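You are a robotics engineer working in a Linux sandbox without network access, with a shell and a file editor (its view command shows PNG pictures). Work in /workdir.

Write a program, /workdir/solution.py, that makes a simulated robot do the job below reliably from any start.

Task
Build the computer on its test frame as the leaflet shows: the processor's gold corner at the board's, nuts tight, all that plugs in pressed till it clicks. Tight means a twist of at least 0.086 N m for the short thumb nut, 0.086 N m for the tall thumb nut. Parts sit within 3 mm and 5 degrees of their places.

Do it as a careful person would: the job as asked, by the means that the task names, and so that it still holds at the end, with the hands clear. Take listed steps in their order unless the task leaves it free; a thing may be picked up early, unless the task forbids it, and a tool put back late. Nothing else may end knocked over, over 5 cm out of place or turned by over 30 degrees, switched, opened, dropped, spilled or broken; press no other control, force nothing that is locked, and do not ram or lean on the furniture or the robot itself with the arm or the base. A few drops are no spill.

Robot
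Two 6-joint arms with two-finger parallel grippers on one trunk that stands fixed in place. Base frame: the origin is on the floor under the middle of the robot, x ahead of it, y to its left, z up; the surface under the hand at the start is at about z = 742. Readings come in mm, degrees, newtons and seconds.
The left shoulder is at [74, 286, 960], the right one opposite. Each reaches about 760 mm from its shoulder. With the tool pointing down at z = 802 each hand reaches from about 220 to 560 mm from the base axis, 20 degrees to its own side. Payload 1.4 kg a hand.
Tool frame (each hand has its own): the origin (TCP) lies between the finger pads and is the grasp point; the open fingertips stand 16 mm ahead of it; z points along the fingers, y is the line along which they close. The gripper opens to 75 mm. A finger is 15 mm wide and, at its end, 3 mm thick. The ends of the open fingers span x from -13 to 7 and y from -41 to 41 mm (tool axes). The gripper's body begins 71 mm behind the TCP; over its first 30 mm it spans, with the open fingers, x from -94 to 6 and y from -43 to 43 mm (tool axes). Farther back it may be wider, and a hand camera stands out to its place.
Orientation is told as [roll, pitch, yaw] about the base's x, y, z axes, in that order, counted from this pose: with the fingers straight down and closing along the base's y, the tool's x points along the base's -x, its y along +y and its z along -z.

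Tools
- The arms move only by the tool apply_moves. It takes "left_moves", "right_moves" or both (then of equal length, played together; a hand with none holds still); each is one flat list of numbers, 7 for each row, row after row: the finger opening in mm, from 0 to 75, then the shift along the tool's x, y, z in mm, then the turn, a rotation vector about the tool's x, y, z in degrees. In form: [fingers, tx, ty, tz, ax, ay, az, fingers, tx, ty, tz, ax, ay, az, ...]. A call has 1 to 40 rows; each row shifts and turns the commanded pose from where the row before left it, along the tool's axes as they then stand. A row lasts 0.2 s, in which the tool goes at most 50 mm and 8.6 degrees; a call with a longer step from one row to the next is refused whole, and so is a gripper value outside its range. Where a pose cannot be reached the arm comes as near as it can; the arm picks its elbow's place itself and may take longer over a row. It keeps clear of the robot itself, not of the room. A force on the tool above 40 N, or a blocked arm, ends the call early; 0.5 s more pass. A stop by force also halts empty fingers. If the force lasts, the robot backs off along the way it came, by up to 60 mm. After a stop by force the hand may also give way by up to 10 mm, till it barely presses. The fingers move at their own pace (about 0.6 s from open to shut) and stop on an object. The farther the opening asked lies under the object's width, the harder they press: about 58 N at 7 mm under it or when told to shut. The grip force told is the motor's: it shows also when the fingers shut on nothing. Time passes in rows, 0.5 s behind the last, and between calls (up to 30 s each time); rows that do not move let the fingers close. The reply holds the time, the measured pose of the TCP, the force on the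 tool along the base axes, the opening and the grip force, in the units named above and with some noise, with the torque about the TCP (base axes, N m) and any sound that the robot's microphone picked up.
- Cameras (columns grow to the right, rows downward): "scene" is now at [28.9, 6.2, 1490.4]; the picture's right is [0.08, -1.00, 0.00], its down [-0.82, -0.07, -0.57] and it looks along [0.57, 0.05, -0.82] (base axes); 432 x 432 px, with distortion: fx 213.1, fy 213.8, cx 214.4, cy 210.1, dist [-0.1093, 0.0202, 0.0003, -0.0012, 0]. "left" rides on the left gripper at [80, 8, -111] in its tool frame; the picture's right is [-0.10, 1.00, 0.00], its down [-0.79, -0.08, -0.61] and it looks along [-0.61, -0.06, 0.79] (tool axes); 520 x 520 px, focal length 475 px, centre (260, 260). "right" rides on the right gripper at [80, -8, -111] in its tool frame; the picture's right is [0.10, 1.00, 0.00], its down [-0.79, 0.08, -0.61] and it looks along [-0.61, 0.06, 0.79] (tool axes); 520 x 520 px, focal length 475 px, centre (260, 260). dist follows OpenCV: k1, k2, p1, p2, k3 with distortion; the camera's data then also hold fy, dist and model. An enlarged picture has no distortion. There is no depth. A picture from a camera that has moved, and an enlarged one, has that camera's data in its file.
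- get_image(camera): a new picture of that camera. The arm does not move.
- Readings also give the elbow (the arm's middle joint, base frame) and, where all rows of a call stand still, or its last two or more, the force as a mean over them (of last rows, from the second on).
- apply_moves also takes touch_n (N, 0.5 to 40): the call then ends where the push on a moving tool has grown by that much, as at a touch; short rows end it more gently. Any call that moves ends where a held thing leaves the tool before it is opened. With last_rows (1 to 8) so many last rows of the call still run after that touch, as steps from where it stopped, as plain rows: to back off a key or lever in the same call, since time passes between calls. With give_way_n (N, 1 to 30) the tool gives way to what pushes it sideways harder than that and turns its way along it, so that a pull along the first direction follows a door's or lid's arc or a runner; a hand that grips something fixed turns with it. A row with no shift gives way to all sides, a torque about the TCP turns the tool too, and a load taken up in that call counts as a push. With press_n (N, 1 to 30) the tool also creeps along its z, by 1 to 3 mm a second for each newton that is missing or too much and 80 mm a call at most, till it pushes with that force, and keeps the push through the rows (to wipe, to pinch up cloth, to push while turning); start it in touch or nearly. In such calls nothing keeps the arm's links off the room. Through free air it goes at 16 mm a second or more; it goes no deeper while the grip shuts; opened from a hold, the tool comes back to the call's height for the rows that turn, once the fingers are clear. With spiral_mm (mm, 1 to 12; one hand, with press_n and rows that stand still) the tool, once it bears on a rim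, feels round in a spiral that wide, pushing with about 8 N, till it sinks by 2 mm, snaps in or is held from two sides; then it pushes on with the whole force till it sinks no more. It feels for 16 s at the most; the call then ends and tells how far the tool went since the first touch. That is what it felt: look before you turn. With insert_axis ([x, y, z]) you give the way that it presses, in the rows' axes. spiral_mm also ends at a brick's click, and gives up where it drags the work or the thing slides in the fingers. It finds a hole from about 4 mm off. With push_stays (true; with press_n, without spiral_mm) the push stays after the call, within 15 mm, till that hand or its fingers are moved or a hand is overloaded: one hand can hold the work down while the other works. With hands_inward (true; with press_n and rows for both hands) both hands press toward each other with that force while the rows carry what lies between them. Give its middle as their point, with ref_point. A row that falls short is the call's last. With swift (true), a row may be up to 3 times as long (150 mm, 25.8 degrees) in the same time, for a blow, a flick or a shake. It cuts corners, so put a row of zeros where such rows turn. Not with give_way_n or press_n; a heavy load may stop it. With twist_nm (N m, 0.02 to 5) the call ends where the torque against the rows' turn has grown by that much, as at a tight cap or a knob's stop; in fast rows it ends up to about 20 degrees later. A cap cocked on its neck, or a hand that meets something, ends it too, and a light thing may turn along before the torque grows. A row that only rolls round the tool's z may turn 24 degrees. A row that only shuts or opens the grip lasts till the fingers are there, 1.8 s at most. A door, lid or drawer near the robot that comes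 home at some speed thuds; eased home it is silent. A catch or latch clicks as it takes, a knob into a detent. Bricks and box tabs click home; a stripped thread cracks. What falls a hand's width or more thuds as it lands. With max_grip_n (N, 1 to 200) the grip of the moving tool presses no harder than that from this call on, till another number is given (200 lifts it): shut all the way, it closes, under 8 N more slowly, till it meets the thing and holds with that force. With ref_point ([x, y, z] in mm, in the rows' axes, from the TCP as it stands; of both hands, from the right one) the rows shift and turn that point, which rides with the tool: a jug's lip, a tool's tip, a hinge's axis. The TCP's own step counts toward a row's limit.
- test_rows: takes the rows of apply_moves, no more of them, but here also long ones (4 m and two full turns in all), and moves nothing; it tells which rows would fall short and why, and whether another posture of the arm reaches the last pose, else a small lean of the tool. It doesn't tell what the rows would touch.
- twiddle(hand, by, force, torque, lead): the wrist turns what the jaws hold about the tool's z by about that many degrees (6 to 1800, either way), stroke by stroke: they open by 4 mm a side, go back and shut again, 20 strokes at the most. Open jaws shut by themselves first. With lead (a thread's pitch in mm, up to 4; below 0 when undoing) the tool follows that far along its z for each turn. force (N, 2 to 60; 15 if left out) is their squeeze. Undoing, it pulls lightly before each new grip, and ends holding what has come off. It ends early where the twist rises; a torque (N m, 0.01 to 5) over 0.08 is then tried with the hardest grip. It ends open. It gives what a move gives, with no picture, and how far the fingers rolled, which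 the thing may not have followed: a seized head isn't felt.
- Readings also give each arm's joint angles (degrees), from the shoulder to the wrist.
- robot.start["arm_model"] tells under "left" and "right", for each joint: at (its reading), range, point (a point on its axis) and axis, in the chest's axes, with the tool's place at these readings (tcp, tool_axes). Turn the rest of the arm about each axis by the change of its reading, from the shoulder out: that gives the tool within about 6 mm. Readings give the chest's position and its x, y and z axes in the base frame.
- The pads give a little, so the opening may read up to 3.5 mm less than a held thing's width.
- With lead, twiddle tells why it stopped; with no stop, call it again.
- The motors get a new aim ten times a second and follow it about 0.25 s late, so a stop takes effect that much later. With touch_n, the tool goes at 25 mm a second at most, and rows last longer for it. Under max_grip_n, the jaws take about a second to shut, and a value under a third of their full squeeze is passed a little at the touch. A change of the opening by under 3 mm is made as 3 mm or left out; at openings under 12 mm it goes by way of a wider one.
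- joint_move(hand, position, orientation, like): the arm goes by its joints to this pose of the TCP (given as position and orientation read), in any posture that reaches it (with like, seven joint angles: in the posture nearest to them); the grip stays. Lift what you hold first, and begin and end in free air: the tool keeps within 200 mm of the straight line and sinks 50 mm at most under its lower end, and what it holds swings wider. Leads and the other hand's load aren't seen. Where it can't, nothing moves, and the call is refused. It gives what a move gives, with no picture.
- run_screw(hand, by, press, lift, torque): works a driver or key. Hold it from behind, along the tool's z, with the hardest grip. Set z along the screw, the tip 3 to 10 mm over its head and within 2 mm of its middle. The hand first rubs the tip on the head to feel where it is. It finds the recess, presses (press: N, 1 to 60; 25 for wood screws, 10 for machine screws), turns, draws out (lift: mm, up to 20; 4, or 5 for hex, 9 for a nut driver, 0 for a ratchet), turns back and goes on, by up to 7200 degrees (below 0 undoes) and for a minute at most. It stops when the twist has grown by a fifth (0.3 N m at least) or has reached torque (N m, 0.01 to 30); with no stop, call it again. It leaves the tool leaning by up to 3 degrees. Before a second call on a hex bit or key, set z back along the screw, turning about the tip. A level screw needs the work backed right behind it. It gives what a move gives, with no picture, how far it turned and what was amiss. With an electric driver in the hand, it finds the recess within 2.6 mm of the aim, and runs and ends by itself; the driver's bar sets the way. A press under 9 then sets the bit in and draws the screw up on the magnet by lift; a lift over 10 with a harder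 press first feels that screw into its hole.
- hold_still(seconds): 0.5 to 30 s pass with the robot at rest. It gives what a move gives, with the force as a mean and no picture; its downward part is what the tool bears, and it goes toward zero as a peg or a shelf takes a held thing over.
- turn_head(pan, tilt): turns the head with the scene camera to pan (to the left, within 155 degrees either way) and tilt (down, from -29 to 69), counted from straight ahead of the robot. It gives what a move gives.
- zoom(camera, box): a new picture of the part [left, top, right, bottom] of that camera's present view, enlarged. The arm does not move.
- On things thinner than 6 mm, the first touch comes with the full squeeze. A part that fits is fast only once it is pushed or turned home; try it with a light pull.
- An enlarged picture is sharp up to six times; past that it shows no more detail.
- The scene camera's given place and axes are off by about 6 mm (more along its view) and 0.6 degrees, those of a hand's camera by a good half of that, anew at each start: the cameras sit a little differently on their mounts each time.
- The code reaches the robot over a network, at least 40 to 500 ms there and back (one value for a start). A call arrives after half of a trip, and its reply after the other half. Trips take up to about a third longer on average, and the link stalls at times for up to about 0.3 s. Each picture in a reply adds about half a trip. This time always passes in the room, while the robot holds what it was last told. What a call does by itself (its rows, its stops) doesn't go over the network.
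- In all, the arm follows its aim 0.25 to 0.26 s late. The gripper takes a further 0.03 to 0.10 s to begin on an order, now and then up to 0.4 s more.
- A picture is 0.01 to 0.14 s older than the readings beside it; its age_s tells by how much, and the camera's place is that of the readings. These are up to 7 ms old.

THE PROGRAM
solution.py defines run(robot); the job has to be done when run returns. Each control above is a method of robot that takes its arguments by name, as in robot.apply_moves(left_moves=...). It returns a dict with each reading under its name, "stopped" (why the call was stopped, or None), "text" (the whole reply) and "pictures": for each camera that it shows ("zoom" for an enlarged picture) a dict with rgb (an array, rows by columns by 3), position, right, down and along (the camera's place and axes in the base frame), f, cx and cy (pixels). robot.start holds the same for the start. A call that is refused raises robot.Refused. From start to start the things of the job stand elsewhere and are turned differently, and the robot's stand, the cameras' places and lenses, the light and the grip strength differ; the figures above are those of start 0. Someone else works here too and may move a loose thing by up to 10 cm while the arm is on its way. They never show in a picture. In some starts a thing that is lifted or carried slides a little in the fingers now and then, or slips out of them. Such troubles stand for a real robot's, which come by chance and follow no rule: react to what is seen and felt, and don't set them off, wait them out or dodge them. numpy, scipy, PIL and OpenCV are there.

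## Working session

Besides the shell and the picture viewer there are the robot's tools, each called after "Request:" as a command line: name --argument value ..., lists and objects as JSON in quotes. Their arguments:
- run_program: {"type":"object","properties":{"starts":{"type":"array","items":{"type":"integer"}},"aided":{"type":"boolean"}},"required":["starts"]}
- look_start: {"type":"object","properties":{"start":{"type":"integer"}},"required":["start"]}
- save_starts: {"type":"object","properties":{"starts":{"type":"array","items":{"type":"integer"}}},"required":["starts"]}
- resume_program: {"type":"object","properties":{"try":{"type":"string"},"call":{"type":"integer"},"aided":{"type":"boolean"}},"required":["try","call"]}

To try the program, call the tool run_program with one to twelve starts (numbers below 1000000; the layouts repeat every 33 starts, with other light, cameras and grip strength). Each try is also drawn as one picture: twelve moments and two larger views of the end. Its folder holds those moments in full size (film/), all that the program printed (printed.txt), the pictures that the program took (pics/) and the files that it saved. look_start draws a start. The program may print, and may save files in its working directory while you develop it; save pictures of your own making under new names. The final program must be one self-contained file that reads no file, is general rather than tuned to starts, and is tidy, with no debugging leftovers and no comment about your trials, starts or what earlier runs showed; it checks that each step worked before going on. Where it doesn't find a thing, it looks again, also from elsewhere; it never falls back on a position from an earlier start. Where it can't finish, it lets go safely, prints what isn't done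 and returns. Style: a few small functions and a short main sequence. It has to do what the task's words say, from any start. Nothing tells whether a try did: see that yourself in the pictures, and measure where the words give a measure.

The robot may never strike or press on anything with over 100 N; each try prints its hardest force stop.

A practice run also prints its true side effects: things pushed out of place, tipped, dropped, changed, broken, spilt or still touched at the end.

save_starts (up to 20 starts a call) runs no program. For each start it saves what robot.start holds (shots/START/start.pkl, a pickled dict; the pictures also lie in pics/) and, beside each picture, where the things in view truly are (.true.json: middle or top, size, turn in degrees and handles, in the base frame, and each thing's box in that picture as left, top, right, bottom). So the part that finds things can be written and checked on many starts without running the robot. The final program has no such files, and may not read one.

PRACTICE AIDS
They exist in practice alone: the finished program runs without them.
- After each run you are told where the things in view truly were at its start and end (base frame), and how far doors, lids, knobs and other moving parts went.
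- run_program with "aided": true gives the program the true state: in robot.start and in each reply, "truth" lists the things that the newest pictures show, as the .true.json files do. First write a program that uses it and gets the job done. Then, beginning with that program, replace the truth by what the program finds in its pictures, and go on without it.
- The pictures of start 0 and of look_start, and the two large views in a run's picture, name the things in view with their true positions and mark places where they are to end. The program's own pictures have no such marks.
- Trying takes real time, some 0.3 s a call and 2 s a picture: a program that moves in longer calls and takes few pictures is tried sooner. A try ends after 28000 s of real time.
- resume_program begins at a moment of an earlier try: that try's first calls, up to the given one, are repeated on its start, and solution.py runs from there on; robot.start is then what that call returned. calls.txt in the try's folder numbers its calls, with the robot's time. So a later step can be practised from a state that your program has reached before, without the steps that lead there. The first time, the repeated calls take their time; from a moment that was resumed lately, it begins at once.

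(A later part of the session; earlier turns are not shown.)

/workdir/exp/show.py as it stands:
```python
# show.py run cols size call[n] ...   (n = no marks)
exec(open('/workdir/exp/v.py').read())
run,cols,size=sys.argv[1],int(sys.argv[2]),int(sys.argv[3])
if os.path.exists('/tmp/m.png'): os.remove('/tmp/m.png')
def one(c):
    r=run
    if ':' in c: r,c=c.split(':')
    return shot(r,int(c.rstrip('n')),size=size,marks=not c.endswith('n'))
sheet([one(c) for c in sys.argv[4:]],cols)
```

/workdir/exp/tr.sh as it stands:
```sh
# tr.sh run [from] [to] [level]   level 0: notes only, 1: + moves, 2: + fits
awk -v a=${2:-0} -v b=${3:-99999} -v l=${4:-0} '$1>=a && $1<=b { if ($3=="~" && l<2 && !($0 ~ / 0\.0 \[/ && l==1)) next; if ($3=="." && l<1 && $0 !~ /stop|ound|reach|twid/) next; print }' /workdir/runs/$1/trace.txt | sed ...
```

```bash
cd /workdir && W=170 bash exp/tr.sh 030_start16 932 1110 1 | grep -vE "^\S+ t\S+  [lr] n[0-9]{2} |stroke|n[1-9] .*g(15|16|29|30)\.[0-9]$" | cut -c1-170 | head -90; W=170 bash exp/tr.sh 030_start16 82 100 1
```

```text
932 t1719 STEP 11 tall thumb nut
932 t1719 STATE 11
939 t1740 way [('left', (16), array([15 , 0 , 45.6]), 25)] 6.3 [447.7 32.6 773.9]
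943 t1751  l n2 p[442.9 409.3 781.2] F[12.4 0.8 -3] g27.4
945 t1752  l n2 p[442.9 410.7 768.5] F[-3.9 0.2 1.8] g27.4
947 t1754  l n1 p[443.2 409.4 765.7] F[-7.3 1 0.3] g27.4
948 t1754  l n1 p[444.4 409.6 767.8] F[2.6 1.3 -1] g27.4
949 t1756  l n4 p[446.1 407.8 766.5] F[-0.2 0.2 -0.2] g27.4
949 t1756 grasp off [2.6 -1.1 -1.8 -0.3 -0.8 -0.1]
950 t1757  l n1 p[449.9 408.3 771.9] F[0.3 0.2 1.7] g0.0
950 t1757 TROUBLE the fingers missed the tall thumb nut
972 t1780 way [('left', (16), array([14.1, 0 , 45.2]), 24)] 4.52 [447.6 32.9 773.9]
976 t1789  l n2 p[439.3 415.4 782] F[2.3 0.1 0.1] g27.0
978 t1790  l n1 p[439.5 411.4 781.3] F[12.6 0.5 -3.5] g27.0
979 t1791  l n3 p[438.3 412 765.5] F[-4.3 -1 1.8] g27.0
981 t1792  l n1 p[439.8 413.8 766.7] F[2.7 -0.9 0.4] g27.0
982 t1793  l n4 p[442.8 411.8 766] F[-2.1 -0.7 0.5] g27.0
982 t1793 grasp off [3.5 -1.2 -0.5 -0.1 -0.5 -0.1]
983 t1794  l n1 p[444.7 412.2 771.5] F[-1.2 -0.5 1.7] g0.0 stopped in row 1 (left hand): the held thing left the tool; the commanded pose is now the measured one
983 t1794 TROUBLE stopped in row 1 (left hand): the held thing left the tool; the commanded pose is now the measured one
999 t1803 way [('left', (16), array([12.4, 0 , 44.1]), 24)] 5.73 [447.6 32.9 773.8]
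1003 t1815  l n2 p[435.6 415.1 779.9] F[5.7 1.3 -1.3] g27.0
1005 t1816  l n1 p[437.7 415.3 781.5] F[3.5 0.2 -0.7] g27.0
1006 t1817  l n3 p[438.8 416.1 766.5] F[-10 0.2 3.7] g27.0
1008 t1818  l n1 p[438.9 417.4 765.7] F[3.1 -0.4 -0.7] g27.0
1008 t1818 grasp off [-0.2 0.1 -0.4 0 -0.1 0.2]
1009 t1819  l n1 p[438.8 417.2 765.6] F[-0.1 0.2 -0.8] g13.7
1010 t1820  l n4 p[439 417.4 812.1] F[9.7 0.5 -1.9] g13.7
1012 t1825 watcher 3.21 [-193.3 -205.4 245.1]
1016 t1832 off [0.6 2.5 20.3 -1.4 -1.6 -0.2]
1017 t1836  l n1 p[442.9 48.8 829.8] F[-2.1 0.1 1.1] g13.7
1019 t1836 off [0.4 -0.5 11.3 -0.1 -0.5 0.1]
1020 t1839  l n6 p[444.5 47.4 825.9] F[-6.5 1.4 6.7] g13.7
1020 t1839 pecked [-3 -1.2 7.7 0 0.5 0.3] [0 0]
1022 t1839 off [-2.2 0 7.8 -0.2 -0.1 0.2]
1023 t1842  l n6 p[441.8 49.2 823.2] F[-0.2 -0.9 3] g13.7
1023 t1842 pecked [0.1 -1.9 5.1 -0.3 0.4 0.3] [1.2 -0.2]
1025 t1842 off [-2 1.5 3.9 0 -0.1 0.6]
1026 t1846  l n6 p[442.1 50.6 822.6] F[1 -2.3 1.3] g13.7
1026 t1846 pecked [-2.1 -0.4 4.4 -0.4 1 0.4] [2.1 -0.5]
1028 t1846 off [0 -0.9 4.2 -0.2 1 0.2]
1029 t1849  l n4 p[441.5 47.1 823.3] F[0.2 -0.2 -0.2] g13.7
1030 t1850  l n1 p[441.8 47.3 823] F[0.8 -0.1 -0.4] g25.5
1031 t1851  l n4 p[444.4 47.8 879.1] F[-0.8 0.1 -2.7] g25.5
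1033 t1851 seated [-0.1 -0.6 4.5 -0.2 0.1 0.7]
1033 t1851 tighten 3.52 left 30 23 14.0
1044 t1876  l n1 p[444 32.1 824.6] F[-5.4 3.2 -0.1] g14.1
1048 t1885  l n1 p[444.3 32.8 825.6] F[2.4 -1.5 -0.4] g14.8
1053 t1894  l n1 p[445.9 31.7 827.3] F[10.9 -6.7 -0.5] g13.7
1057 t1902  l n1 p[443.4 31.5 827] F[-6.3 4.3 1.2] g14.8
1060 t1909  l n1 p[444 32 823.6] F[-3.5 2.1 1] g14.1
1063 t1916  l n1 p[444.7 32 826.3] F[-2.9 2.6 -0.2] g14.8
1068 t1925  l n1 p[445.4 32.5 826.5] F[2.8 -1.4 0.8] g14.1
1072 t1934  l n1 p[443.8 32.1 827.3] F[5.6 -5.4 0.2] g14.8
1075 t1941  l n1 p[444.5 32.5 825.9] F[-4.3 3.4 0.5] g13.7
1078 t1948  l n1 p[445.5 33.4 825.8] F[10.9 -7.4 1.6] g14.8
1082 t1957  l n1 p[446.4 33.4 824.6] F[2.6 -2.9 2.8] g14.1
1083 t1958  l n3 p[446 32.9 824.9] F[2.2 -2.1 0.6] g13.7
1086 t1965  l n1 p[443.5 31.2 826.3] F[-5.1 4.9 0.7] g14.8
1087 t1967  l n3 p[445 32.7 826.6] F[10.5 -7.4 1] g14.8
1090 t1974  l n1 p[444 31.1 823.8] F[9.1 -6 0.8] g14.1
1091 t1976  l n3 p[445.3 33 822.8] F[7.5 -4.9 2.1] g14.1
1095 t1984  l n1 p[445.7 33.3 824.3] F[6.4 -5.6 -0.4] g14.8
1096 t1986  l n3 p[446.6 33.7 823.6] F[0.5 0 0.5] g14.1 stopped in row 3 (left hand): the torque grew by the amount asked; the commanded pose is now the measured one
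1097 t1987  l n3 p[444.3 32.8 823.5] F[7.3 -4.1 2.3] g14.8
1102 t1992  l n1 p[444.5 30.8 826.3] F[3.8 -2.6 0] g14.8
1103 t1994  l n3 p[443.8 31.8 826.6] F[8.7 -6.9 0.3] g14.1
1104 t1996 TROUBLE stopped in row 10 (left hand): the held thing left the tool; the commanded pose is now the measured one
1106 t1998  r n1 p[155.9 -520.4 994.6] F[0.3 -0.8 -0.2] g74.4
82 t188 seated [0.8 -0.2 0.5 0.1 0 -0.1]
82 t188 STEP 1 short thumb nut
82 t188 STATE 1
83 t197  r n35 p[150 -521.8 996.9] F[0 1.8 -1.2] g75.1
84 t202  l n21 p[237.3 359.7 817.5] F[2.6 -0.8 -0.3] g75.1
87 t207  l n21 p[266 367.3 804.7] F[-0.2 0.9 1.4] g75.1
89 t207 way [('left', (10), array([12.3, 0 , -0.6]), 5), ('right', (16), array([-1.2, 0.3, 29.2]), 95)] 9.38 [478.2 -120.3 763.8]
90 t220  l n32 p[236.5 370.7 807.9] F[0.9 0 1.4] g21.5 left hand out of reach, approached as far as the arm can: row 32 (row 32: the arm would meet the robot's body; shor
90 t220 TROUBLE a pose was out of reach
91 t221  l n1 p[236.4 370.6 807.9] F[0 -0.2 1.1] g21.5
92 t222  r n1 p[149.9 -522 997] F[-0.6 1 -1.1] g75.1
93 t223  l n3 p[236.2 369.6 852.3] F[0.1 -0.7 -2.1] g21.5
94 t224  joint l n0 p[236.7 369.8 852.2] F[0 0.4 -0.5] g21.5
95 t228  l n20 p[151.4 523.7 998] F[-1.1 -1.6 -1.7] g21.5
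```

```bash
cd /workdir && W=150 bash exp/tr.sh 030_start13 368 425 1 | grep -vE "^\S+ t\S+  [lr] n[0-9]{2} " | cut -c1-150; W=150 bash exp/tr.sh 030_start15 384 440 1 | grep -vE "^\S+ t\S+  [lr] n[0-9]{2} " | cut -c1-150;  python exp/show.py 030_start13 4 320 392 395 398 399 404 405 417 420 030_start15:410 030_start15:411 030_start15:416 030_start15:417
```

```text
368 t924 seated [-0.6 0.3 0.2 1.2 0.5 0.5]
368 t924 twin 1278 -0.43
368 t924 twin 1239 -0.47
368 t924 twin 1299 -0.47
368 t924 STEP 4 beeper
368 t924 STATE 4
375 t953 twin 176 -0.38
375 t953 way [('left', (12), array([11.9, 0 , -2.2]), 15), ('right', (12), array([0 , 1.5, 27.2]), 90)] 7.94 [389.4 -31.3 765.8]
377 t974  r n8 p[153.1 -523.3 1000.1] F[1.7 -1.1 -0.5] g74.5
380 t980 twin 119 -0.37
381 t983  l n2 p[236.1 64.6 772.5] F[1.9 0.7 2.6] g22.7
383 t985  l n2 p[234.9 64.6 759.7] F[0.5 0.1 1.2] g22.7
385 t987  l n1 p[236.2 66.7 758.6] F[3.1 -2.7 -1.5] g22.7
386 t989  l n4 p[236.1 66.9 758.3] F[1.3 -1.1 0.7] g22.7
386 t989 grasp off [-0.6 0.9 -1.4 0 0.4 -0.3]
387 t990  l n1 p[236 67.3 758.6] F[0.9 -1.4 2.6] g10.9
388 t992  l n4 p[239 66.2 804.8] F[-0.1 -0.4 -1.3] g10.9
392 t1008  r n2 p[314.3 -50 987.2] F[1.9 0.6 0.5] g22.4
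393 t1010  r n4 p[328.4 -14.1 947.6] F[4.1 1.5 0.1] g22.4
396 t1012  r n2 p[335 -2.3 932.2] F[-0.1 -0.1 2.4] g22.4
399 t1016  r n2 p[342 11.3 917.8] F[-4.4 -4.9 0.6] g22.4
402 t1018  r n1 p[342.1 12.6 919] F[0.9 -0.2 -1.5] g22.4
402 t1018 pass off [-1 -0.3 1 -0.3 -0.1 0]
403 t1020  r n1 p[342.2 12.7 919.4] F[5 2.1 -0.2] g0.0
404 t1021  r n1 p[342.4 12.5 919.3] F[0.6 0.2 -1.1] g15.1
405 t1023  r n7 p[313.9 -50.9 990.4] F[1 1.9 0] g15.1
407 t1034  r n2 p[152.1 -521 1001.6] F[-0.3 1 -0.8] g15.1
407 t1034 TROUBLE the fingers missed the beeper
408 t1035  r n1 p[152.1 -521 1001.6] F[-0.5 1.2 -0.2] g15.1
408 t1035 way [('left', (11.9), array([10.8, 0.3, -2.2]), 56), ('right', (12.0), array([0.8, -2.9, 27]), 45)] 6.32 [389.4 -31.3 765.8]
409 t1040  l n7 p[353.3 41.7 906.9] F[1.8 -1.2 -0.2] g10.9
412 t1049  r n4 p[346.9 -15.6 956.9] F[6.3 1.2 2.5] g23.0
415 t1052  r n2 p[346.2 -0.8 936.4] F[4.7 2.2 1.2] g23.0
418 t1055  r n2 p[348 13.9 919.7] F[4.8 3 0.8] g23.0
421 t1058  r n1 p[346.8 14.6 920.7] F[9.2 3.3 -0.9] g23.0
421 t1058 pass off [-0.8 -0.2 0.4 0.1 0.2 0]
422 t1059  r n1 p[347 13.4 920.8] F[-0.2 -0.1 0.8] g10.4
423 t1060  l n1 p[351.9 41.6 906.6] F[0.9 0 -1] g22.7 heard: thud stopped in row 1 (right hand): the held thing left the tool; the commanded pose is n
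423 t1060 TROUBLE the beeper has slipped out of the hand
424 t1061  l n1 p[351.7 41.2 906.5] F[-0.5 -0.5 0.1] g22.7
425 t1062  r n1 p[347.2 13.2 920.6] F[-0.6 0.5 -0.3] g15.1
384 t798 seated [0 0.1 0 0.3 0.2 0.5]
384 t798 twin 1274 -0.42
384 t798 twin 1231 -0.45
384 t798 twin 1285 -0.43
384 t798 STEP 4 beeper
384 t798 STATE 4
391 t816 twin 443 -0.45
391 t816 way [('left', (12), array([12.1, 0 , -1.1]), 9), ('right', (12), array([0.4, -1.5, 27.2]), 89)] 7.77 [432 10.8 765.6]
394 t831 twin 221 -0.54
395 t832  l n2 p[301.6 162.9 776.7] F[-0.2 0.2 1.1] g22.8
397 t834  l n1 p[302.2 163.7 774.1] F[-2.5 2.3 2.7] g22.8
398 t834  l n2 p[300.7 162.2 757.8] F[-2.1 2.8 2.4] g22.8
400 t836  l n1 p[302.5 163.2 758.4] F[-1.8 1.2 0.5] g22.8
401 t836  l n1 p[303.1 162.2 759.7] F[0 -2.2 -5.1] g22.8
402 t838  l n4 p[302.2 159.9 758.9] F[2 -0.4 -2.7] g22.8
402 t838 grasp off [-0.4 -2.8 -1.8 -0.8 0.1 0.2]
403 t839  l n1 p[302.9 160.5 758.8] F[0.4 -0.4 -0.7] g10.8
404 t840  l n4 p[303.9 159.9 804.9] F[-1.4 -0.1 -3.9] g10.8
408 t855  r n4 p[344.1 -16.1 948.6] F[-0.7 -0.8 1.8] g22.8
411 t857  r n2 p[343.2 -2.8 933.8] F[-0.5 -1.8 0.3] g22.8
414 t858  r n2 p[344.8 10.7 917.6] F[-1.4 -0.5 1.8] g22.8
416 t858 pass off [-0.4 0.1 0.8 -0.1 0.1 0.3]
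417 t860  r n1 p[344.4 12.1 916.4] F[1.7 -0.2 0.2] g0.0
418 t861  r n1 p[344.3 11.5 915.7] F[-0.5 -1.3 -0.2] g15.0
419 t863  r n7 p[331.5 -59.3 985.1] F[-6 -1.1 -2.3] g15.0
420 t870 TROUBLE the fingers missed the beeper
421 t870  r n1 p[153.4 -519.5 998.2] F[0.2 0.1 -0.5] g15.0
421 t870 way [('left', (11.8), array([9.9, -0.1, -4.3]), 50), ('right', (12.0), array([-1.1, 4.1, 25.7]), 53)] 5.8 [432 10.9 765.6]
422 t875  l n9 p[368.1 44.8 910.3] F[0.6 0.4 -1.4] g10.8
425 t882  r n4 p[338 -5.6 960.4] F[2.9 1.7 3.2] g23.1
428 t884  r n2 p[347 8.4 943.1] F[0.3 -1.1 1.3] g23.1
431 t885  r n2 p[356.1 17.9 927.4] F[-1.6 -1.8 -0.3] g23.1
434 t887  r n1 p[357 20.1 927.1] F[-2.5 -1.9 -0.6] g23.1
435 t887  r n1 p[358.2 20.9 929.8] F[-0.5 0.2 -2.6] g23.1
435 t887 pass off [1.7 -0.3 1.7 0 -0.1 0]
436 t888  r n1 p[358.5 20.3 929.5] F[0.6 0.1 0] g10.5
437 t890  l n1 p[367.1 44.8 910.6] F[-3.3 -0.3 -0.8] g22.8
438 t892  l n7 p[378.9 134.8 961.2] F[-2.9 -2.7 -1.1] g22.8
```

View /tmp/m.png

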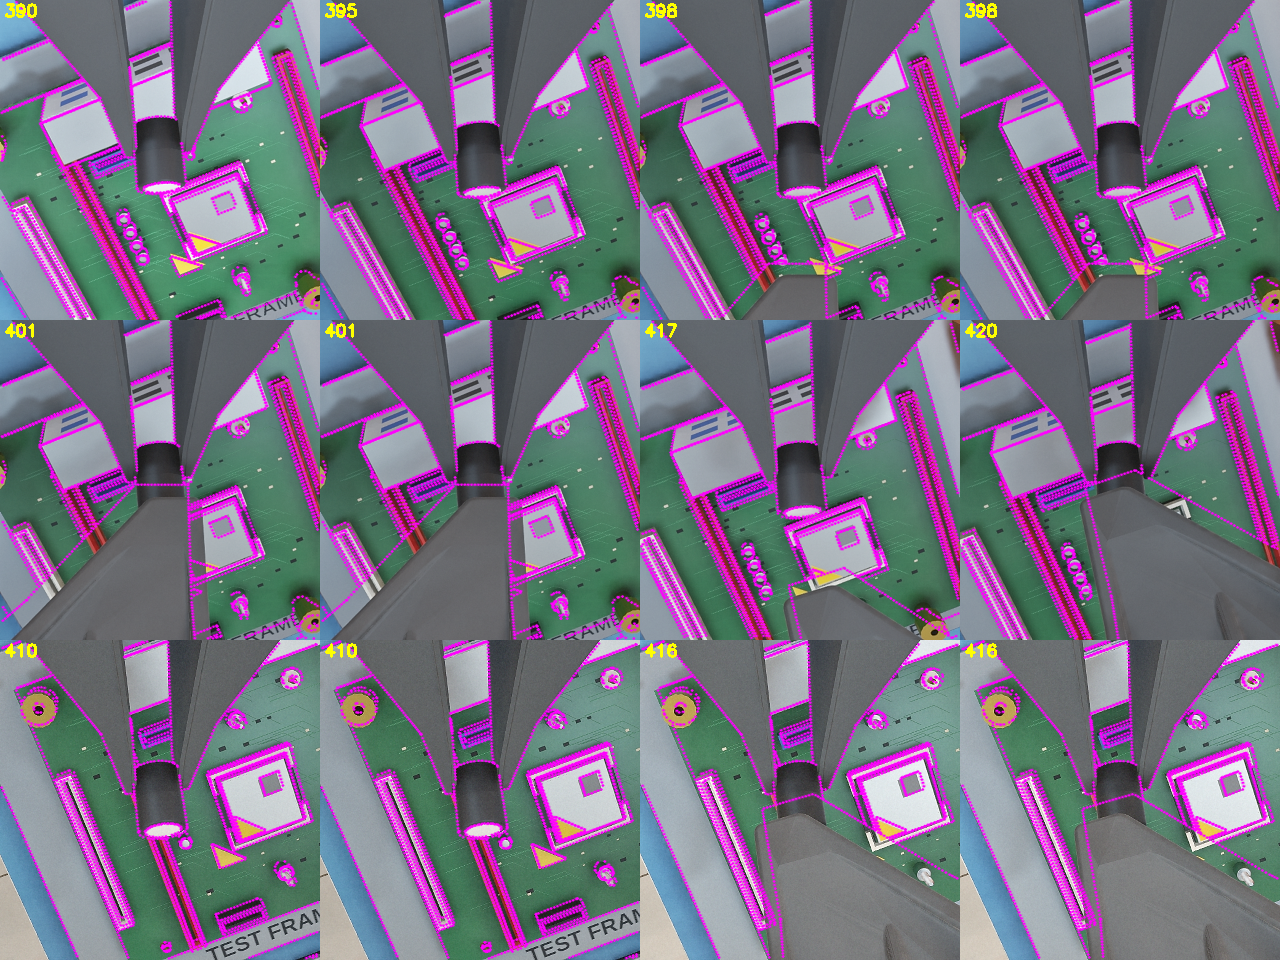

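```bash
cd /workdir && cat src/50_world.py; sed -n 54,80p src/20_models.py; cat exp/dev.py
```

```text
# ---------------------------------------------------------------- what is where: one Kalman filter over things, hands and cameras

def lever(point, pivot):
    """Restates a small motion about a point as one about the pivot."""
    matrix = np.eye(6)
    matrix[:3, 3:] = np.radians(np.cross(np.eye(3), pivot - point)).T
    return matrix


def both(pose):
    return np.kron(np.eye(2), pose[:3, :3])


class Thing:
    """A shape whose pose is known, within some doubt, in the axes of the thing that carries it."""

    def __init__(self, world, name, solids, parent=None, local=None, doubt=(0,) * 6):
        self.world, self.name, self.solids = world, name, solids
        self.parent, self.local = parent, np.eye(4) if local is None else local
        self.states = world.admit(self, doubt)

    def base(self):
        return self.parent.pose() if self.parent else np.eye(4)

    def pose(self):
        return self.base() @ self.local

    def place(self):
        return self.pose()[:3, 3]

    def levers(self, pivot):
        """How the thing moves about the pivot with each of the filter's states."""
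        matrix = self.parent.levers(pivot) if self.parent else np.zeros((6, len(self.world.doubt)))
        matrix[:, self.states] += lever(self.place(), pivot) @ both(self.base())
        return matrix

    def correct(self, change):
        self.local = about(self.local[:3, 3], change[self.states]) @ self.local

    def loosen(self, doubt, axes=None, pivot=None):
        """Adds doubt: mm and degrees along the axes of a pose (the base's if none), about a pivot (the thing's origin)."""
        spread = both(self.base()).T @ (np.eye(6) if pivot is None else lever(pivot, self.place()))
        spread = spread @ both(np.eye(4) if axes is None else axes) * doubt
        self.world.doubt[self.states, self.states] += spread @ spread.T

    def unsettle(self):
        """Allows for a push or a slip that has moved the thing."""
        if isinstance(self.parent, Hand):
            self.loosen((SLIDE, .3, SLIDE, 1, 12, 1), self.base(), self.parent.place())
        elif self.parent:
            self.parent.unsettle()
        else:
            self.loosen((5, 5, .2, .05, .05, 2))

    def settle(self, parent, local, doubt):
        """Forgets where the thing was and takes it to be at this pose on the parent."""
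        self.parent, self.local = parent, local
        self.world.doubt[self.states] = self.world.doubt[:, self.states] = 0
        self.loosen(doubt, self.pose())

    def hand_to(self, parent):
        """From now on the thing, where it is, moves with this parent (None: it stands on the table)."""
        pose, change = self.pose(), np.eye(len(self.world.doubt))
        relative = self.levers(pose[:3, 3]) - (parent.levers(pose[:3, 3]) if parent else 0)
        self.parent = parent
        self.local = inv(self.base()) @ pose
        change[self.states] = both(self.base()).T @ relative
        self.world.doubt = change @ self.world.doubt @ change.T

    def bodies(self):
        return [(self.solids, self.pose())] if self.solids else []

    def seen_bodies(self):
        return self.bodies()

    def rides_on(self, other):
        return self is other or bool(self.parent) and self.parent.rides_on(other)


class Hand(Thing):
    """A gripper. Its pose is the reading, corrected for errors of the tool, the joints, the stand and for passing play."""

    PLAY = np.array([1.4, 1.4, 1.4, .25, .25, .25])
    DOUBT = np.r_[[2] * 3, [1.5] * 3, [.6, 1, 1, 2.5, 1.5, 2], [4] * 3, [.4] * 3, PLAY]

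    def __init__(self, world, side):
        super().__init__(world, side, None, doubt=self.DOUBT)
        self.side, self.shoulder = side, np.array([60, 300 * SIDE[side], 960.])
        self.errors, self.gap, self.joints = np.zeros((4, 6)), 75., None
        self.camera = Thing(world, side, None, self, MOUNT[side], (3, 1.7, 3.7, .3, .3, .3))

    def take(self, reading):
        """Takes in a new reading; the farther the arm has gone, the less of its play is as it was."""
        if self.joints is not None:
            keep = np.exp(-norm(step_to(chain(self.side, self.joints)[0], reading) * [1, 1, 1, 3, 3, 3]) / 250)
            doubt, play = self.world.doubt, slice(self.states.stop - 6, self.states.stop)
            self.errors = self.errors * [[1], [1], [1], [keep]]
            doubt[play] *= keep
            doubt[:, play] *= keep
            doubt[play, play] += np.diag(self.PLAY ** 2 * (1 - keep ** 2))
        self.joints = joints_for(self.side, reading)
        self.local = self.pose_at(self.joints)

    def pose_at(self, joints):
        tool, offsets, stand, play = self.errors
        pose = about(self.shoulder, stand) @ chain(self.side, joints + offsets)[0] @ about(0 * Z, tool)
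        return about(pose[:3, 3], play) @ pose

    def joints_at(self, poses):
        """What the joints will read when the tool truly is at a pose, or at each of many."""
        tool, offsets, stand, play = self.errors
        plain = inv(about(0 * Z, play)) @ poses
        plain[..., :3, 3] = poses[..., :3, 3] - play[:3]
        return joints_for(self.side, inv(about(self.shoulder, stand)) @ plain @ inv(about(0 * Z, tool))) - offsets

    def levers(self, pivot):
        matrix = np.zeros((6, len(self.world.doubt)))
        matrix[:, self.states] = lever(self.place(), pivot) @ np.hstack(
            [both(self.local), jacobian(self.side, self.joints), lever(self.shoulder, self.place()), np.eye(6)])
        return matrix

    def unsettle(self):
        play = slice(self.states.stop - 6, self.states.stop)
        self.world.doubt[play, play] += np.diag(self.PLAY * 2) ** 2

    def forget(self):
        """Forgets what has been learnt of the errors."""
        self.world.doubt[self.states] = self.world.doubt[:, self.states] = self.errors[:] = 0
        self.world.doubt[self.states, self.states] = np.diag(self.DOUBT ** 2)
        self.local = self.pose_at(self.joints)

    def correct(self, change):
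        self.errors = self.errors + change[self.states].reshape(4, 6)
        self.local = self.pose_at(self.joints)

    def bodies(self):
        return gripper(self.local, self.gap)

    def seen_bodies(self):
        return self.bodies()[:2]


DEPTH, SECOND, HELD, STILL, SLIDE, LEAST, SWELL = .5, .1, 1.05, 1.35, 4.5, .17, .25


class World:
    FLOOR = np.diag([.15, .15, .15, .05, .05, .05]) ** 2

    def __init__(self):
        self.things, self.doubt = [], np.zeros((0, 0))

    def admit(self, thing, doubt):
        known = len(self.doubt)
        self.doubt = np.pad(self.doubt, (0, len(doubt)))
        self.doubt[known:, known:] = np.diag(np.square(doubt))
        self.things.append(thing)
        return slice(known, len(self.doubt))

    def bodies(self, without=()):
        return [body for thing in self.things if thing not in without for body in thing.bodies()]

    def spread(self, thing, other, pivot):
        """The levers and the covariance of one thing's motion against another's."""
        levers = thing.levers(pivot) - other.levers(pivot)
        return levers, levers @ self.doubt @ levers.T + self.FLOOR

    def learn(self, levers, spread, motion, information):
        gain = self.doubt @ levers.T @ inv(spread)
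        self.doubt = self.doubt - gain @ (spread - inv(information)) @ gain.T
        self.doubt = (self.doubt + self.doubt.T) / 2
        for thing in self.things:
            thing.correct(gain @ motion)

    def impose(self, thing, other, pose, doubt, axes):
        """Learns that a thing is at a pose, as seen from another, within a doubt along and about the axes of a third pose."""
        pivot, step = axes[:3, 3], pose @ inv(thing.pose())
        levers, spread = self.spread(thing, other, pivot)
        weight = both(axes) / np.square(doubt) @ both(axes).T
        information = weight + inv(spread)
        self.learn(levers, spread, np.linalg.solve(information, weight @ np.r_[apply(step, pivot) - pivot, turn_of(step)]), information)

    def remember(self):
        """Gives a function that undoes all that is learnt from now on."""
        doubt, states = self.doubt.copy(), [dict(vars(thing)) for thing in self.things]

        def undo():
            self.doubt = doubt
            for thing, state in zip(self.things, states):
                vars(thing).update(state)
        return undo

    def match(self, view, thing, group, least):
        """Fits a group of things that move with one thing to a view, and learns from it if the edges are there. Gives their support."""
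        view.pose, bodies = view.camera.pose(), [body for other in group for body in other.seen_bodies()]
        corners = np.concatenate([apply(pose, solid.box) for solids, pose in bodies for solid in solids])
        depth = np.r_[DEPTH * (corners.mean(0) - view.pose[:3, 3]) / norm(np.ptp(corners, axis=0)), 0, 0, 0]
        levers, spread = self.spread(thing, view.camera, thing.place())
        spread += np.outer(depth, depth)
        motion, information, support = locate(view, bodies, self.bodies(group), thing.place(), spread)
        if len(support) >= 12 and support.mean() > least:
            self.learn(levers, spread, motion, information)
        return support

    def observe(self, thing, *views, whole=None, least=.24):
        """Learns from some views where a thing is, with all that rides on it or on the whole.

        If its edges are few or a hand holds it, it may have moved: then it is also sought with more doubt, and the better result stands.
        Gives for each view whether it shows the thing, or None if too little of it is in sight."""
        group, start = [other for other in self.things if other.rides_on(whole or thing)], self.remember()
        first = [self.match(view, thing, group, least) for view in views]
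        counts = np.array([len(support) for support in first])
        merits = np.array([support.sum() for support in first]) / counts.clip(1)
        held = isinstance(thing.parent, Hand)
        if held or (merits[counts >= 12] < .42).any():
            keep = self.remember()
            start()
            for shaken in [thing] + [view.camera.parent for view in views if view.camera.parent and not view.placed]:
                shaken.unsettle()
            better = np.array([(support := self.match(view, thing, group, least + SECOND)).sum() / max(len(support), count, 1)
                               for view, count in zip(views, counts)])
            if (better - merits * (HELD if held else STILL))[counts >= 12].sum() > 0 and better.max() > least + SECOND:
                merits, least = better, least + SECOND
            else:
                keep()
        self.merits = merits
        for view, merit in zip(views, merits):
            view.pose, view.placed = view.camera.pose(), view.placed or merit > least
        return [None if count < 12 else bool(merit > least) for merit, count in zip(merits, counts)]
# The robot's chest overhangs the table; the fingertips may go under it as long as they stay below a height. The head's mast stands on it.
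CHEST_FRONT, CHEST_TOP, UNDER_CHEST, MAST = 168, 852, 772, (-45, 0)
CHEST = block(0, CHEST_FRONT, -420, 420, 795, CHEST_TOP, DARK) + sum((rod(60, y, 138, CHEST_TOP, 1000, DARK) for y in (-300, 300)), [])
TIP = 16.3


def taper(*levels):
    """A shape through rectangles that are given as (z, xs, ys)."""
    rings = [[(x, y, z) for x in xs for y in ys] for z, xs, ys in levels]
    return [Solid(a + b, SHADE) for a, b in zip(rings, rings[1:])]


# A finger as the cameras see it, and the room that it takes.
FINGER = taper((13.7, (-6, 6), (0, 2.9)), (-11.7, (-27.3, 5.6), (.6, 7.6)), (-51, (-65.5, 6.4), (3.4, 23.3)), (-70, (-84, 9), (3.4, 23.3)))
FINGER_BULK = taper((TIP, (-7, 7), (0, 3)), (10, (-9, 7), (0, 3.2)), (-11.7, (-29, 7), (.6, 7.8)), (-38, (-58, 7), (2.5, 18.5)),
                    (-48, (-82, 7), (3.4, 22.5)), (-59, (-97, 8), (3.4, 26)), (-70, (-99, 9), (3.4, 28)))
FINGERS = FINGER, placed(np.diag([1., -1, 1, 1]), FINGER)
PALM = block(-96, 11, -50, 50, -100, -70, SHADE) + taper((-47, (-80, -70), (-47, 47)), (-59, (-97, -70), (-47, 47)), (-70, (-99, -70), (-47, 47)))
WRIST = rod(-44, 0, 70, -200, -100, SHADE, sides=8) + block(0, 96, -22, 22, -128, -97, SHADE)
MOUNT = {'left': shift(80.05, 8.1, -111.3) @ turn(-28.48, -31.42, 91.8),
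         'right': shift(80.35, -8.15, -111.75) @ turn(-30.56, -27.75, 81.11)}


def gripper(pose, gap):
    return [(FINGERS[0], pose @ shift(y=gap / 2)), (FINGERS[1], pose @ shift(y=-gap / 2)), (PALM, pose)]


# ================= development shim (not part of the final program)
import pickle, time, traceback, base64, zlib, io, sys
np.set_printoptions(precision=1, suppress=True, linewidth=250)
class DEV: calls=0; seen=[]; trace=open('trace.txt','w'); now=0; truth={}; bench=None
def note(*a):
    print('%d t%.0f'%(DEV.calls,DEV.now),*[round(x,2) if isinstance(x,float) else x for x in a],file=DEV.trace,flush=True)
_call=Bench.call
def _logged(self,name,**k):
    DEV.calls+=1; r=_call(self,name,**k); DEV.now=r.get('time_s',DEV.now)
    if 'left_position' in r:
        extra=[l for l in r['text'].split('\n') if l and not l.startswith(('time_s','left_','right_','chest','head'))]
        arms=[a for a in self.arms if a.side+'_moves' in k or k.get('hand')==a.side]
        note('   .',name[:5],*['%s n%d p%s F%s g%.1f d%s'%(a.side[0],len(k.get(a.side+'_moves',[]))//7,a.place(),a.force,a.gap,a.aim-a.joints) if 0 else '%s n%d p%s F%s g%.1f'%(a.side[0],len(k.get(a.side+'_moves',[]))//7,a.place(),a.force,a.gap) for a in arms],*extra)
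    for t in r.get('truth') or []: DEV.truth.setdefault(t['name'],[]).append((DEV.calls,t))
    return r
Bench.call=_logged
_picture=Bench.picture
def _pic(self,*a,**k):
    v=_picture(self,*a,**k); v.call=DEV.calls; return v
Bench.picture=_pic
_observe=World.observe
def _obs(self,thing,*views,**k):
    camera=views[0].camera; before=inv(camera.pose())@thing.pose(); t=time.time(); s=_observe(self,thing,*views,**k)
    note('   ~',getattr(views[0],'call',0),thing.name,*['-' if a is None else '%.2f%s'%(m,'' if a else '!') for a,m in zip(s,self.merits)],step_to(camera.pose()@before,thing.pose()),'%.1fs'%(time.time()-t))
    for v,a,m in zip(views,s,self.merits):
        DEV.seen.append(dict(call=getattr(v,'call',0),name=thing.name,support=a and m,camera=v.camera.pose(),poses=[(t.name,t.pose()) for t in self.things if t.solids],hands=[(t.pose(),t.gap) for t in self.things if isinstance(t,Hand)],pose=thing.pose()))
    return s
World.observe=_obs
def save_state(bench,tag):
    th=bench.world.things; ix={id(t):i for i,t in enumerate(th)}
    st=dict(calls=DEV.calls,doubt=bench.world.doubt,lenses={n:{k:v for k,v in l.items() if k!='rgb'} for n,l in bench.lenses.items()},
        things=[{k:(('T',ix[id(v)]) if isinstance(v,Thing) else v) for k,v in vars(t).items() if k not in('world','bench','kind','solids','states')}|{'has':bool(t.solids)} for t in th],
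        extra={k:v for k,v in vars(bench).items() if isinstance(v,(int,float,str,bool))})
    pickle.dump(st,open('state_%s.pkl'%tag,'wb')); note('STATE',tag)
def restore_state(robot,st):
    robot.start.setdefault('pictures',{}); bench=Bench(robot); th=bench.world.things; bench.lenses=st['lenses']; bench.world.doubt=st['doubt'].copy(); DEV.calls=st['calls']; vars(bench).update(st['extra'])
    shapes={'table':TABLE,'frame':FRAME,'left tray':LEFT_TRAY,'right tray':RIGHT_TRAY,'chest':CHEST}
    for t,d in zip(th,st['things']):
        for k,v in d.items():
            if k=='has': t.solids=(t.kind.solids if isinstance(t,Part) else shapes[t.name]) if v else None
            else: setattr(t,k,th[v[1]] if isinstance(v,tuple) and v[0]=='T' else v)
    return bench
def finish():
    pickle.dump(dict(seen=DEV.seen,truth=DEV.truth),open('seen.pkl','wb'))
```

```bash
cd /workdir && cat exp/v.py; cat exp/st.py; sed -n 95,204p src/30_vision.py
```

```text
# offline helpers on top of the src files
import sys,pickle,glob,time,json,os
sys.path.insert(0,'/workdir/exp')
for _f in sorted(glob.glob('/workdir/src/[1-8]*.py')): exec(compile(open(_f).read(),_f,'exec'))
np.set_printoptions(precision=2,suppress=True,linewidth=200)
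def load(run): return pickle.load(open(f'/workdir/runs/{run}/log.pkl','rb'))
def start(s): return pickle.load(open(f'/workdir/shots/{s}/start.pkl','rb'))
def pose_rpy(p,o):
    M=shift(*p); M[:3,:3]=Rotation.from_euler('xyz',o,degrees=True).as_matrix()@np.diag([-1.,1,-1]); return M
def logviews(run):
    out=[]
    for i,e in enumerate(load(run)):
        if e['name'] in('get_image','zoom') and e['args']['camera']!='scene':
            v=View(list(e['r']['pictures'].values())[0]); v.side=e['args']['camera']; s=e['state']; v.raw=list(e['r']['pictures'].values())[0]['rgb']
            v.gap=s[v.side+'_finger_gap']; v.q=np.array(s[v.side+'_joint angles'])[[0,1,3,4,5,6]]; v.i=i; v.zoomed=e['name']=='zoom'; v.run=run
            v.key=(run,out[-1].key[1] if v.zoomed else i); out.append(v)
    return out
def synth(v,scene,step=1):
    u=np.stack(np.meshgrid(np.arange(0,v.size[0],step),np.arange(0,v.size[1],step)),-1).astype(float)
    return cast(v,scene,u.reshape(-1,2))[2].reshape(u.shape[0],-1,3).clip(0,255).astype(np.uint8)
def draw(v,bodies,others=(),k=2,flip=True,crop=None,gamma=.75,spacing=4,size=None):
    im=getattr(v,'raw',v.rgb); im=(255*(np.float32(im)/255)**gamma).astype(np.uint8)[...,::-1]
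    p=v.project(outline(v,bodies,others,spacing)[0])[0] if bodies else np.zeros((0,2))
    x0,y0,w=0,0,int(v.size[0])
    if crop is not None:
        c,w=crop; x0,y0=[int(np.clip(a-w/2,0,n-w)) for a,n in zip(c,v.size)]
    if size: k=size/w
    im=np.ascontiguousarray(im[y0:y0+w,x0:x0+w]); im=cv2.resize(im,(int(round(im.shape[1]*k)),int(round(im.shape[0]*k))),interpolation=cv2.INTER_CUBIC)
    for q in (p-[x0,y0]+.5)*k-.5: cv2.circle(im,tuple(int(a*16) for a in q),12,(255,0,255),-1,cv2.LINE_AA,4)
    return np.ascontiguousarray(im[::-1,::-1]) if flip else im
def sheet(ims,cols,path='/tmp/m.png'):
    ims=list(ims)
    while len(ims)%cols: ims.append(ims[0]*0)
    cv2.imwrite(path,np.vstack([np.hstack(ims[i:i+cols]) for i in range(0,len(ims),cols)]))
class Light:
    def __init__(s,points,colour): s.points=np.array(points,float); s.colour=colour
    def moved(s,pose): return Light(apply(pose,s.points),s.colour)
def light(build,*a):
    global Solid
    keep,Solid=Solid,Light
    try: return build(*a)
    finally: Solid=keep
def adjust(build,P,sig,views,bodies_of,group_of,group_pose,group_sig,reaches=(6,4,3,3),others_of=lambda v:[],spacing=5):
    """build(P)->dict name->solids; bodies_of(v)->[(name,pose)] in the group frame; v.pose = group_pose[g] @ v.base"""
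    names=[k for k in P if sig(k)>0]; P0=dict(P); P=dict(P); G=sorted(set(map(group_of,views))); n=len(names); tot={g:np.zeros(6) for g in G}
    for reach in reaches:
        M=build(P); pts={k:np.concatenate([s.points for s in m]) for k,m in M.items()}
        D={k:np.zeros(p.shape+(n,)) for k,p in pts.items()}; E={}
        for j,nm in enumerate(names):
            for k,m in light(build,{**P,nm:P[nm]+.01}).items(): D[k][...,j]=(np.concatenate([s.points for s in m])-pts[k])/.01
        for k,m in M.items(): E[k]=np.concatenate([s.edges+o for s,o in zip(m,np.cumsum([0]+[len(s.points) for s in m]))])
        data=[]
        for v in views:
            g=group_of(v); v.pose=group_pose[g]@v.base; bl=bodies_of(v)
            for bi,(k,pose) in enumerate(bl):
                p,nr,col,kn,_=outline(v,[(M[k],pose)],[(M[a],b) for j,(a,b) in enumerate(bl) if j!=bi]+others_of(v),spacing)
                if len(p)<3: continue
                l=apply(inv(pose),p); A,B=pts[k][E[k][:,0]],pts[k][E[k][:,1]]; d=B-A
                t=(((l[:,None]-A)*d).sum(2)/(d*d).sum(1)).clip(0,1); e=norm(A+t[...,None]*d-l[:,None],axis=2).argmin(1); t=t[np.arange(len(e)),e][:,None,None]
                dp=(1-t)*D[k][E[k][e,0]]+t*D[k][E[k][e,1]]
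                s=slopes(v,p,nr,v.pose[:3,3]); off,q=edge_evidence(v,v.project(p)[0],nr,col,kn,reach)
                data.append((G.index(g),np.c_[np.einsum('ni,nij->nj',s[:,:3]@pose[:3,:3],dp),-s],off,q))
        x=np.zeros(n+6*len(G)); pr=np.r_[[1/sig(k)**2 for k in names],np.tile(1/np.square(group_sig),len(G))]; x0=np.r_[[P[k]-P0[k] for k in names],np.concatenate([tot[g] for g in G])]
        for width in np.geomspace(reach*.6,1,5):
            H=np.diag(pr); b=-pr*x0; sup=[]
            for gi,J,off,q in data:
                ix=np.r_[:n,n+6*gi:n+6*gi+6]; w=q/(1+((off-(J@x[ix])[:,None])/width)**2)**2; be=w.argmax(1); r=np.arange(len(be)); w=w[r,be]
                W=J.T*w/(width**2*max(2,len(w)/80)); H[np.ix_(ix,ix)]+=W@J; b[ix]+=W@off[r,be]; sup.append(w)
            x=np.linalg.solve(H,b)
        for j,k in enumerate(names): P[k]+=x[j]
        done=set()
        for v in views:
            g=group_of(v)
            if g in done: continue
            done.add(g); i=G.index(g); s=x[n+6*i:n+6*i+6]; group_pose[g]=about(v.pose[:3,3],s)@group_pose[g]; tot[g]+=s
        print('support %.3f'%np.concatenate(sup).mean(),end=' ')
    for v in views: v.pose=group_pose[group_of(v)]@v.base
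    sd=np.sqrt(np.diag(inv(H))[:n]); print('\n'+' '.join('%s=%.2f(%.2f)'%(k,P[k],s) for k,s in zip(names,sd)))
    return P,tot
def rectify(views,M,xr,yr,s,grid=20,z=0):
    Xg,Yg=np.meshgrid(np.arange(xr[0],xr[1],1/s),np.arange(yr[1],yr[0],-1/s)); P=apply(M,np.stack([Xg,Yg,Xg*0+z],-1)); st=[]
    for v in views:
        u,d=v.project(P); m=v.shows(u)&(d>30)&(d<450)
        if hasattr(v,'hand'):
            k=cv2.dilate((synth(v,v.hand,4)[...,0]>0).astype(np.uint8),np.ones((7,7))); m&=read_at(k,u/4)==0
        im=read_at(v.rgb,u); im[~m]=np.nan; st.append(im)
    import warnings; warnings.simplefilter('ignore'); can=np.nan_to_num(np.nanmedian(st,0)).astype(np.uint8)[...,::-1].copy()
    for x in np.arange(np.ceil(xr[0]/grid)*grid,xr[1],grid):
        cv2.putText(can,'%d'%x,(int((x-xr[0])*s)-10,12),0,.4,(0,0,255),1)
        for y in np.arange(np.ceil(yr[0]/grid)*grid,yr[1],grid): cv2.circle(can,(int(round((x-xr[0])*s)),int(round((yr[1]-y)*s))),1,(255,0,255),-1)
    for y in np.arange(np.ceil(yr[0]/grid)*grid,yr[1],grid): cv2.putText(can,'%d'%y,(0,int((yr[1]-y)*s)+4),0,.4,(0,0,255),1)
    return can
def plot(series,w=900,h=170,title=''):
    im=np.full((h,w,3),255,np.uint8); series=[np.asarray(s,float) for s in series]; lo,hi=min(s.min() for s in series),max(s.max() for s in series); n=max(map(len,series))
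    for s,c in zip(series,[(200,0,0),(0,0,220),(0,150,0),(0,0,0),(200,0,200),(0,160,200)]):
        p=np.c_[40+np.arange(len(s))*(w-45)/max(n-1,1),h-8-(s-lo)/(hi-lo+1e-9)*(h-16)]; cv2.polylines(im,[np.int32(p*16)],False,c,1,cv2.LINE_AA,4)
    cv2.putText(im,'%.1f %s'%(hi,title),(0,14),0,.45,(0,0,0),1); cv2.putText(im,'%.1f'%lo,(0,h-4),0,.45,(0,0,0),1); im[-1]=150; return im
def seen(run): return pickle.load(open(f'/workdir/runs/{run}/seen.pkl','rb'))
SHAPES={k.name:k.solids for k,_,_ in STEPS}|{'table':TABLE,'frame':FRAME,'left tray':LEFT_TRAY,'right tray':RIGHT_TRAY,'chest':CHEST}
def viewat(run,call):
    C=[int(l.split()[0]) for l in open(f'/workdir/runs/{run}/calls.txt') if l.split()[-1] in('zoom','get_image')]
    F=sorted(glob.glob(f'/workdir/runs/{run}/pics/*.png'),key=lambda f:int(os.path.basename(f).split('_')[0]))
    call=max(c for c in C if c<=call); f=F[C.index(call)-len(C)]; j=json.load(open(f[:-4]+'.json')); j=j.get('camera',j) if isinstance(j.get('camera'),dict) else j
    rgb=cv2.imread(f)[...,::-1]; v=View({**j,'rgb':rgb}); v.raw=rgb; return v
def shot(run,call,names=None,size=520,crop=None,marks=True):
    call=max(int(l.split()[0]) for l in open(f"/workdir/runs/{run}/calls.txt") if l.split()[-1] in("zoom","get_image") and int(l.split()[0])<=call); v=viewat(run,call); e=[e for e in seen(run)['seen'] if e['call']==call]
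    if not e or not marks: return draw(v,[],size=size,crop=crop)
    e=e[-1]; v.pose=e['camera']; hands=[b for P,g in e['hands'] for b in gripper(P,g)]
    B=[(SHAPES[n],P) for n,P in e['poses'] if n not in('table','chest') and (names is None or n in names)]; O=[(SHAPES[n],P) for n,P in e['poses'] if names is not None and n not in names]
    im=draw(v,B+(hands if names is None else []),O+(hands if names is not None else []),size=size,crop=crop,spacing=6); cv2.putText(im,str(call),(4,16),0,.55,(0,255,255),2); return im
_View=View
class _Cam:
    def __init__(s,p): s.p=p
    def pose(s): return s.p
class View(_View):
    def __init__(s,picture,camera=None):
        _View.__init__(s,picture,camera if hasattr(camera,'pose') else _Cam(camera))
        if s.pose is None: s.pose=s.told
# offline restore of a saved state:  b=restored(run,step)
exec(open('/workdir/exp/v.py').read())
def restored(run,step):
    st=pickle.load(open(f'/workdir/runs/{run}/state_{step}.pkl','rb'))
    class Fake: start=globals()['start'](0)
    b=Bench(Fake()); th=b.world.things; b.world.doubt=st['doubt'].copy()
    shapes={'table':TABLE,'frame':FRAME,'left tray':LEFT_TRAY,'right tray':RIGHT_TRAY,'chest':CHEST}
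    for t,d in zip(th,st['things']):
        for k,v in d.items():
            if k=='has': t.solids=(t.kind.solids if isinstance(t,Part) else shapes[t.name]) if v else None
            else: setattr(t,k,th[v[1]] if isinstance(v,tuple) and v[0]=='T' else v)
    return b
def parked(b):
    for a in b.arms:
        a.joints=a.aim=a.joints_at(shift(150,520*SIDE[a.side],1000)@turn(z=40*SIDE[a.side])@OVER); a.local=a.pose_at(a.joints)
def step_of(b,i):
    kind,on,seat=STEPS[i]; return next(p for p in b.parts if p.kind is kind and not p.fitted),(b.board if on else b.frame),seat
    hidden = (far < depth - 3 * slack).any(0) | ((owner != who) & (owner >= 0) & (far < depth - slack)).any(0)
    inside = (owner == who) & (abs(far - depth) < 3 * slack)
    keep = ~hidden & inside.any(0) & (norm(colour[1] - colour[0], axis=1) > 8)
    return points[keep], normals[keep], colour[:, keep], (owner >= 0).all(0)[keep], [1., -1] @ inside[:, keep]


def edge_evidence(view, pixels, normals, colours, known, reach):
    """Along each normal, the offsets of the picture's edges and how well each suits the expected colours."""
    offsets = np.arange(-reach - 2., reach + 3)
    strip = read_at(view.rgb, pixels[:, None] + offsets[:, None] * normals[:, None])
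    change = (strip[:, 2:] - strip[:, :-2]) / (12 + (strip[:, 2:] + strip[:, :-2]).mean(2, keepdims=True) * .06)
    expected = unit(colours[1] - colours[0])[:, None]
    size, fitting = norm(change, axis=2), (change * expected).sum(2)
    strength = np.where(known[:, None], np.maximum(.7 * fitting + .3 * size, .25 * size), size)
    before, here, after = strength[:, :-2], strength[:, 1:-1], strength[:, 2:]
    peak = (here > before) & (here >= after)
    fine = .5 * (after - before) / np.maximum(2 * here - before - after, 1e-6)
    return offsets[2:-2] + peak * fine, peak * here ** 2 / (here ** 2 + .5)


def slopes(view, points, normals, pivot):
    """How far each edge moves in the picture per mm of shift and per degree of turn about the pivot."""
    pixels, depth = view.project(points)
    push = np.c_[view.f * normals, -((pixels - view.centre) * normals).sum(1)] / depth[:, None] @ view.pose[:3, :3].T
    return np.c_[push, np.radians(np.cross(points - pivot, push))]


def fit(view, bodies, others, pivot, spread, reaches, start, spacing):
    """The motion about the pivot that lays the bodies on their edges, its information matrix and each edge's support.

    The spread is the covariance of that motion beforehand. The bodies may look a little thicker or thinner than they are."""
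    prior = np.diag([0] * 6 + [SWELL ** -2.]) + np.pad(inv(spread), (0, 1))
    total, information, support = np.zeros(6) if start is None else start, prior, np.zeros(0)
    for reach in reaches:
        motion = about(pivot, total)
        points, normals, colours, known, outward = outline(view, [(s, motion @ p) for s, p in bodies], others, spacing)
        if len(points) < 5:
            return total, inv(spread), np.zeros(0)
        pixels, depth = view.project(points)
        slope = np.c_[slopes(view, points, normals, pivot + total[:3]), outward * view.f / depth]
        offsets, quality = edge_evidence(view, pixels, normals, colours, known, reach)
        step, rows = np.zeros(7), np.arange(len(points))
        for width in np.geomspace(reach * .7, max(1., reach / 5), 8):
            weight = quality / (1 + ((offsets - (slope @ step)[:, None]) / width) ** 2) ** 2
            best = weight.argmax(1)
            support = weight[rows, best]
            weighted = slope.T * support / (width ** 2 * max(2, len(rows) / 100))
            information = weighted @ slope + prior
            step = np.linalg.solve(information, weighted @ offsets[rows, best] - prior[:, :6] @ total)
        total = np.r_[total[:3] + step[:3], turn_of(turn(*step[3:6]) @ turn(*total[3:]))]
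    return total, inv(inv(information)[:6, :6]), support


def orientation_field(view, blur):
    """Per pixel, the doubled angle of the edge there as a vector that is the longer the clearer the edge."""
    gx, gy = (cv2.Sobel(view.rgb, cv2.CV_32F, *d) / (48 + .24 * view.rgb.mean(2, keepdims=True)) for d in ((1, 0), (0, 1)))
    xx, yy, xy = (gx * gx).sum(2), (gy * gy).sum(2), (gx * gy).sum(2)
    return cv2.GaussianBlur(np.dstack([xx - yy, 2 * xy]) / (xx + yy + 1)[..., None], (0, 0), blur)


def colour_match(seen, expected):
    """From 0 to 1, how well colours agree when light and shade are allowed for."""
    seen, expected = np.log(seen + 25), np.log(expected + 25)
    gap = seen - expected
    level = gap.mean(-1)
    return np.exp(-((gap - level[..., None]) ** 2).sum(-1) / .12 - level ** 2 / .5)


def slide(field, pixels, weights, reach):
    """The mean of weights times field over the pixels, for every shift of them by up to reach."""
    padded = np.pad(field, ((reach, reach), (reach, reach), (0, 0)))
    total = np.zeros((2 * reach + 1, 2 * reach + 1), np.float32)
    for (u, v), w in zip(np.rint(pixels).astype(int), np.float32(weights)):
        total += padded[v:v + 2 * reach + 1, u:u + 2 * reach + 1] @ w
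    return total / max(len(pixels), 1)


def candidates(view, points, normals, pivot, spread, reach, count):
    """The likeliest motions about the pivot, from sliding these edges over the picture and turning them as is most in doubt."""
    field, found = orientation_field(view, 2.), []
    slope = np.array([slopes(view, points, np.tile(d, (len(points), 1)), pivot) for d in np.eye(2)])
    slope, warp = np.concatenate(slope), np.concatenate(slope - slope.mean(1, keepdims=True))
    gain = np.linalg.solve(slope.T @ slope / len(slope) + inv(spread), slope.T / len(slope))
    root = np.linalg.cholesky(spread)
    _, sizes, modes = np.linalg.svd(warp @ root / len(points) ** .5, full_matrices=False)
    notch, turns = root @ modes[0] * 6 / sizes[0], min(int(sizes[0] / 2.4 + .5), 12)
    for start in notch * np.arange(-turns, turns + 1)[:, None]:
        pixels = view.project(apply(about(pivot, start), points))[0]
        seen = view.shows(pixels)
        x, y = (normals[seen] @ turn(z=-start[3:] @ view.pose[:3, 2])[:2, :2]).T
        score = slide(field, pixels[seen], np.c_[x * x - y * y, 2 * x * y], reach)
        for v, u in np.argwhere((score == cv2.dilate(score, np.ones((9, 9)))) & (score > max(.6 * score.max(), 0))):
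            step = start + gain @ np.repeat([u - reach, v - reach], len(points))
            found.append((score[v, u] * (1 - .3 * np.hypot(u - reach, v - reach) ** 2 / reach ** 2), step))
    return [step for _, step in sorted(found, key=lambda f: -f[0])[:count]]


def locate(view, bodies, others, pivot, spread):
    """Like fit, with a search first where the bodies may be more than a few pixels from where they are expected."""
    points, normals, *_ = outline(view, bodies, others)
    if len(points) < 6:
        return np.zeros(6), inv(spread), np.zeros(0)
    every = slice(None, None, 1 + len(points) // 250)
    slope = slopes(view, points[every], normals[every], pivot)
    reach = int(min(2.8 * np.percentile((slope @ spread * slope).sum(1), 90) ** .5, 110))
    starts = [None] + (candidates(view, points[every], normals[every], pivot, spread, reach, 3) if reach > 8 else [])
    spacing = np.clip(len(points) / 30, 2.5, 7)
    tries = [fit(view, bodies, others, pivot, spread, (8, 5), start, spacing) for start in starts]
    best = max(tries, key=lambda t: t[2].sum() / max(len(t[2]), 3.5 * len(points) / spacing) - .003 * t[0] @ inv(spread) @ t[0])
    return fit(view, bodies, others, pivot, spread, (4, 3), best[0], min(spacing, 4))
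```

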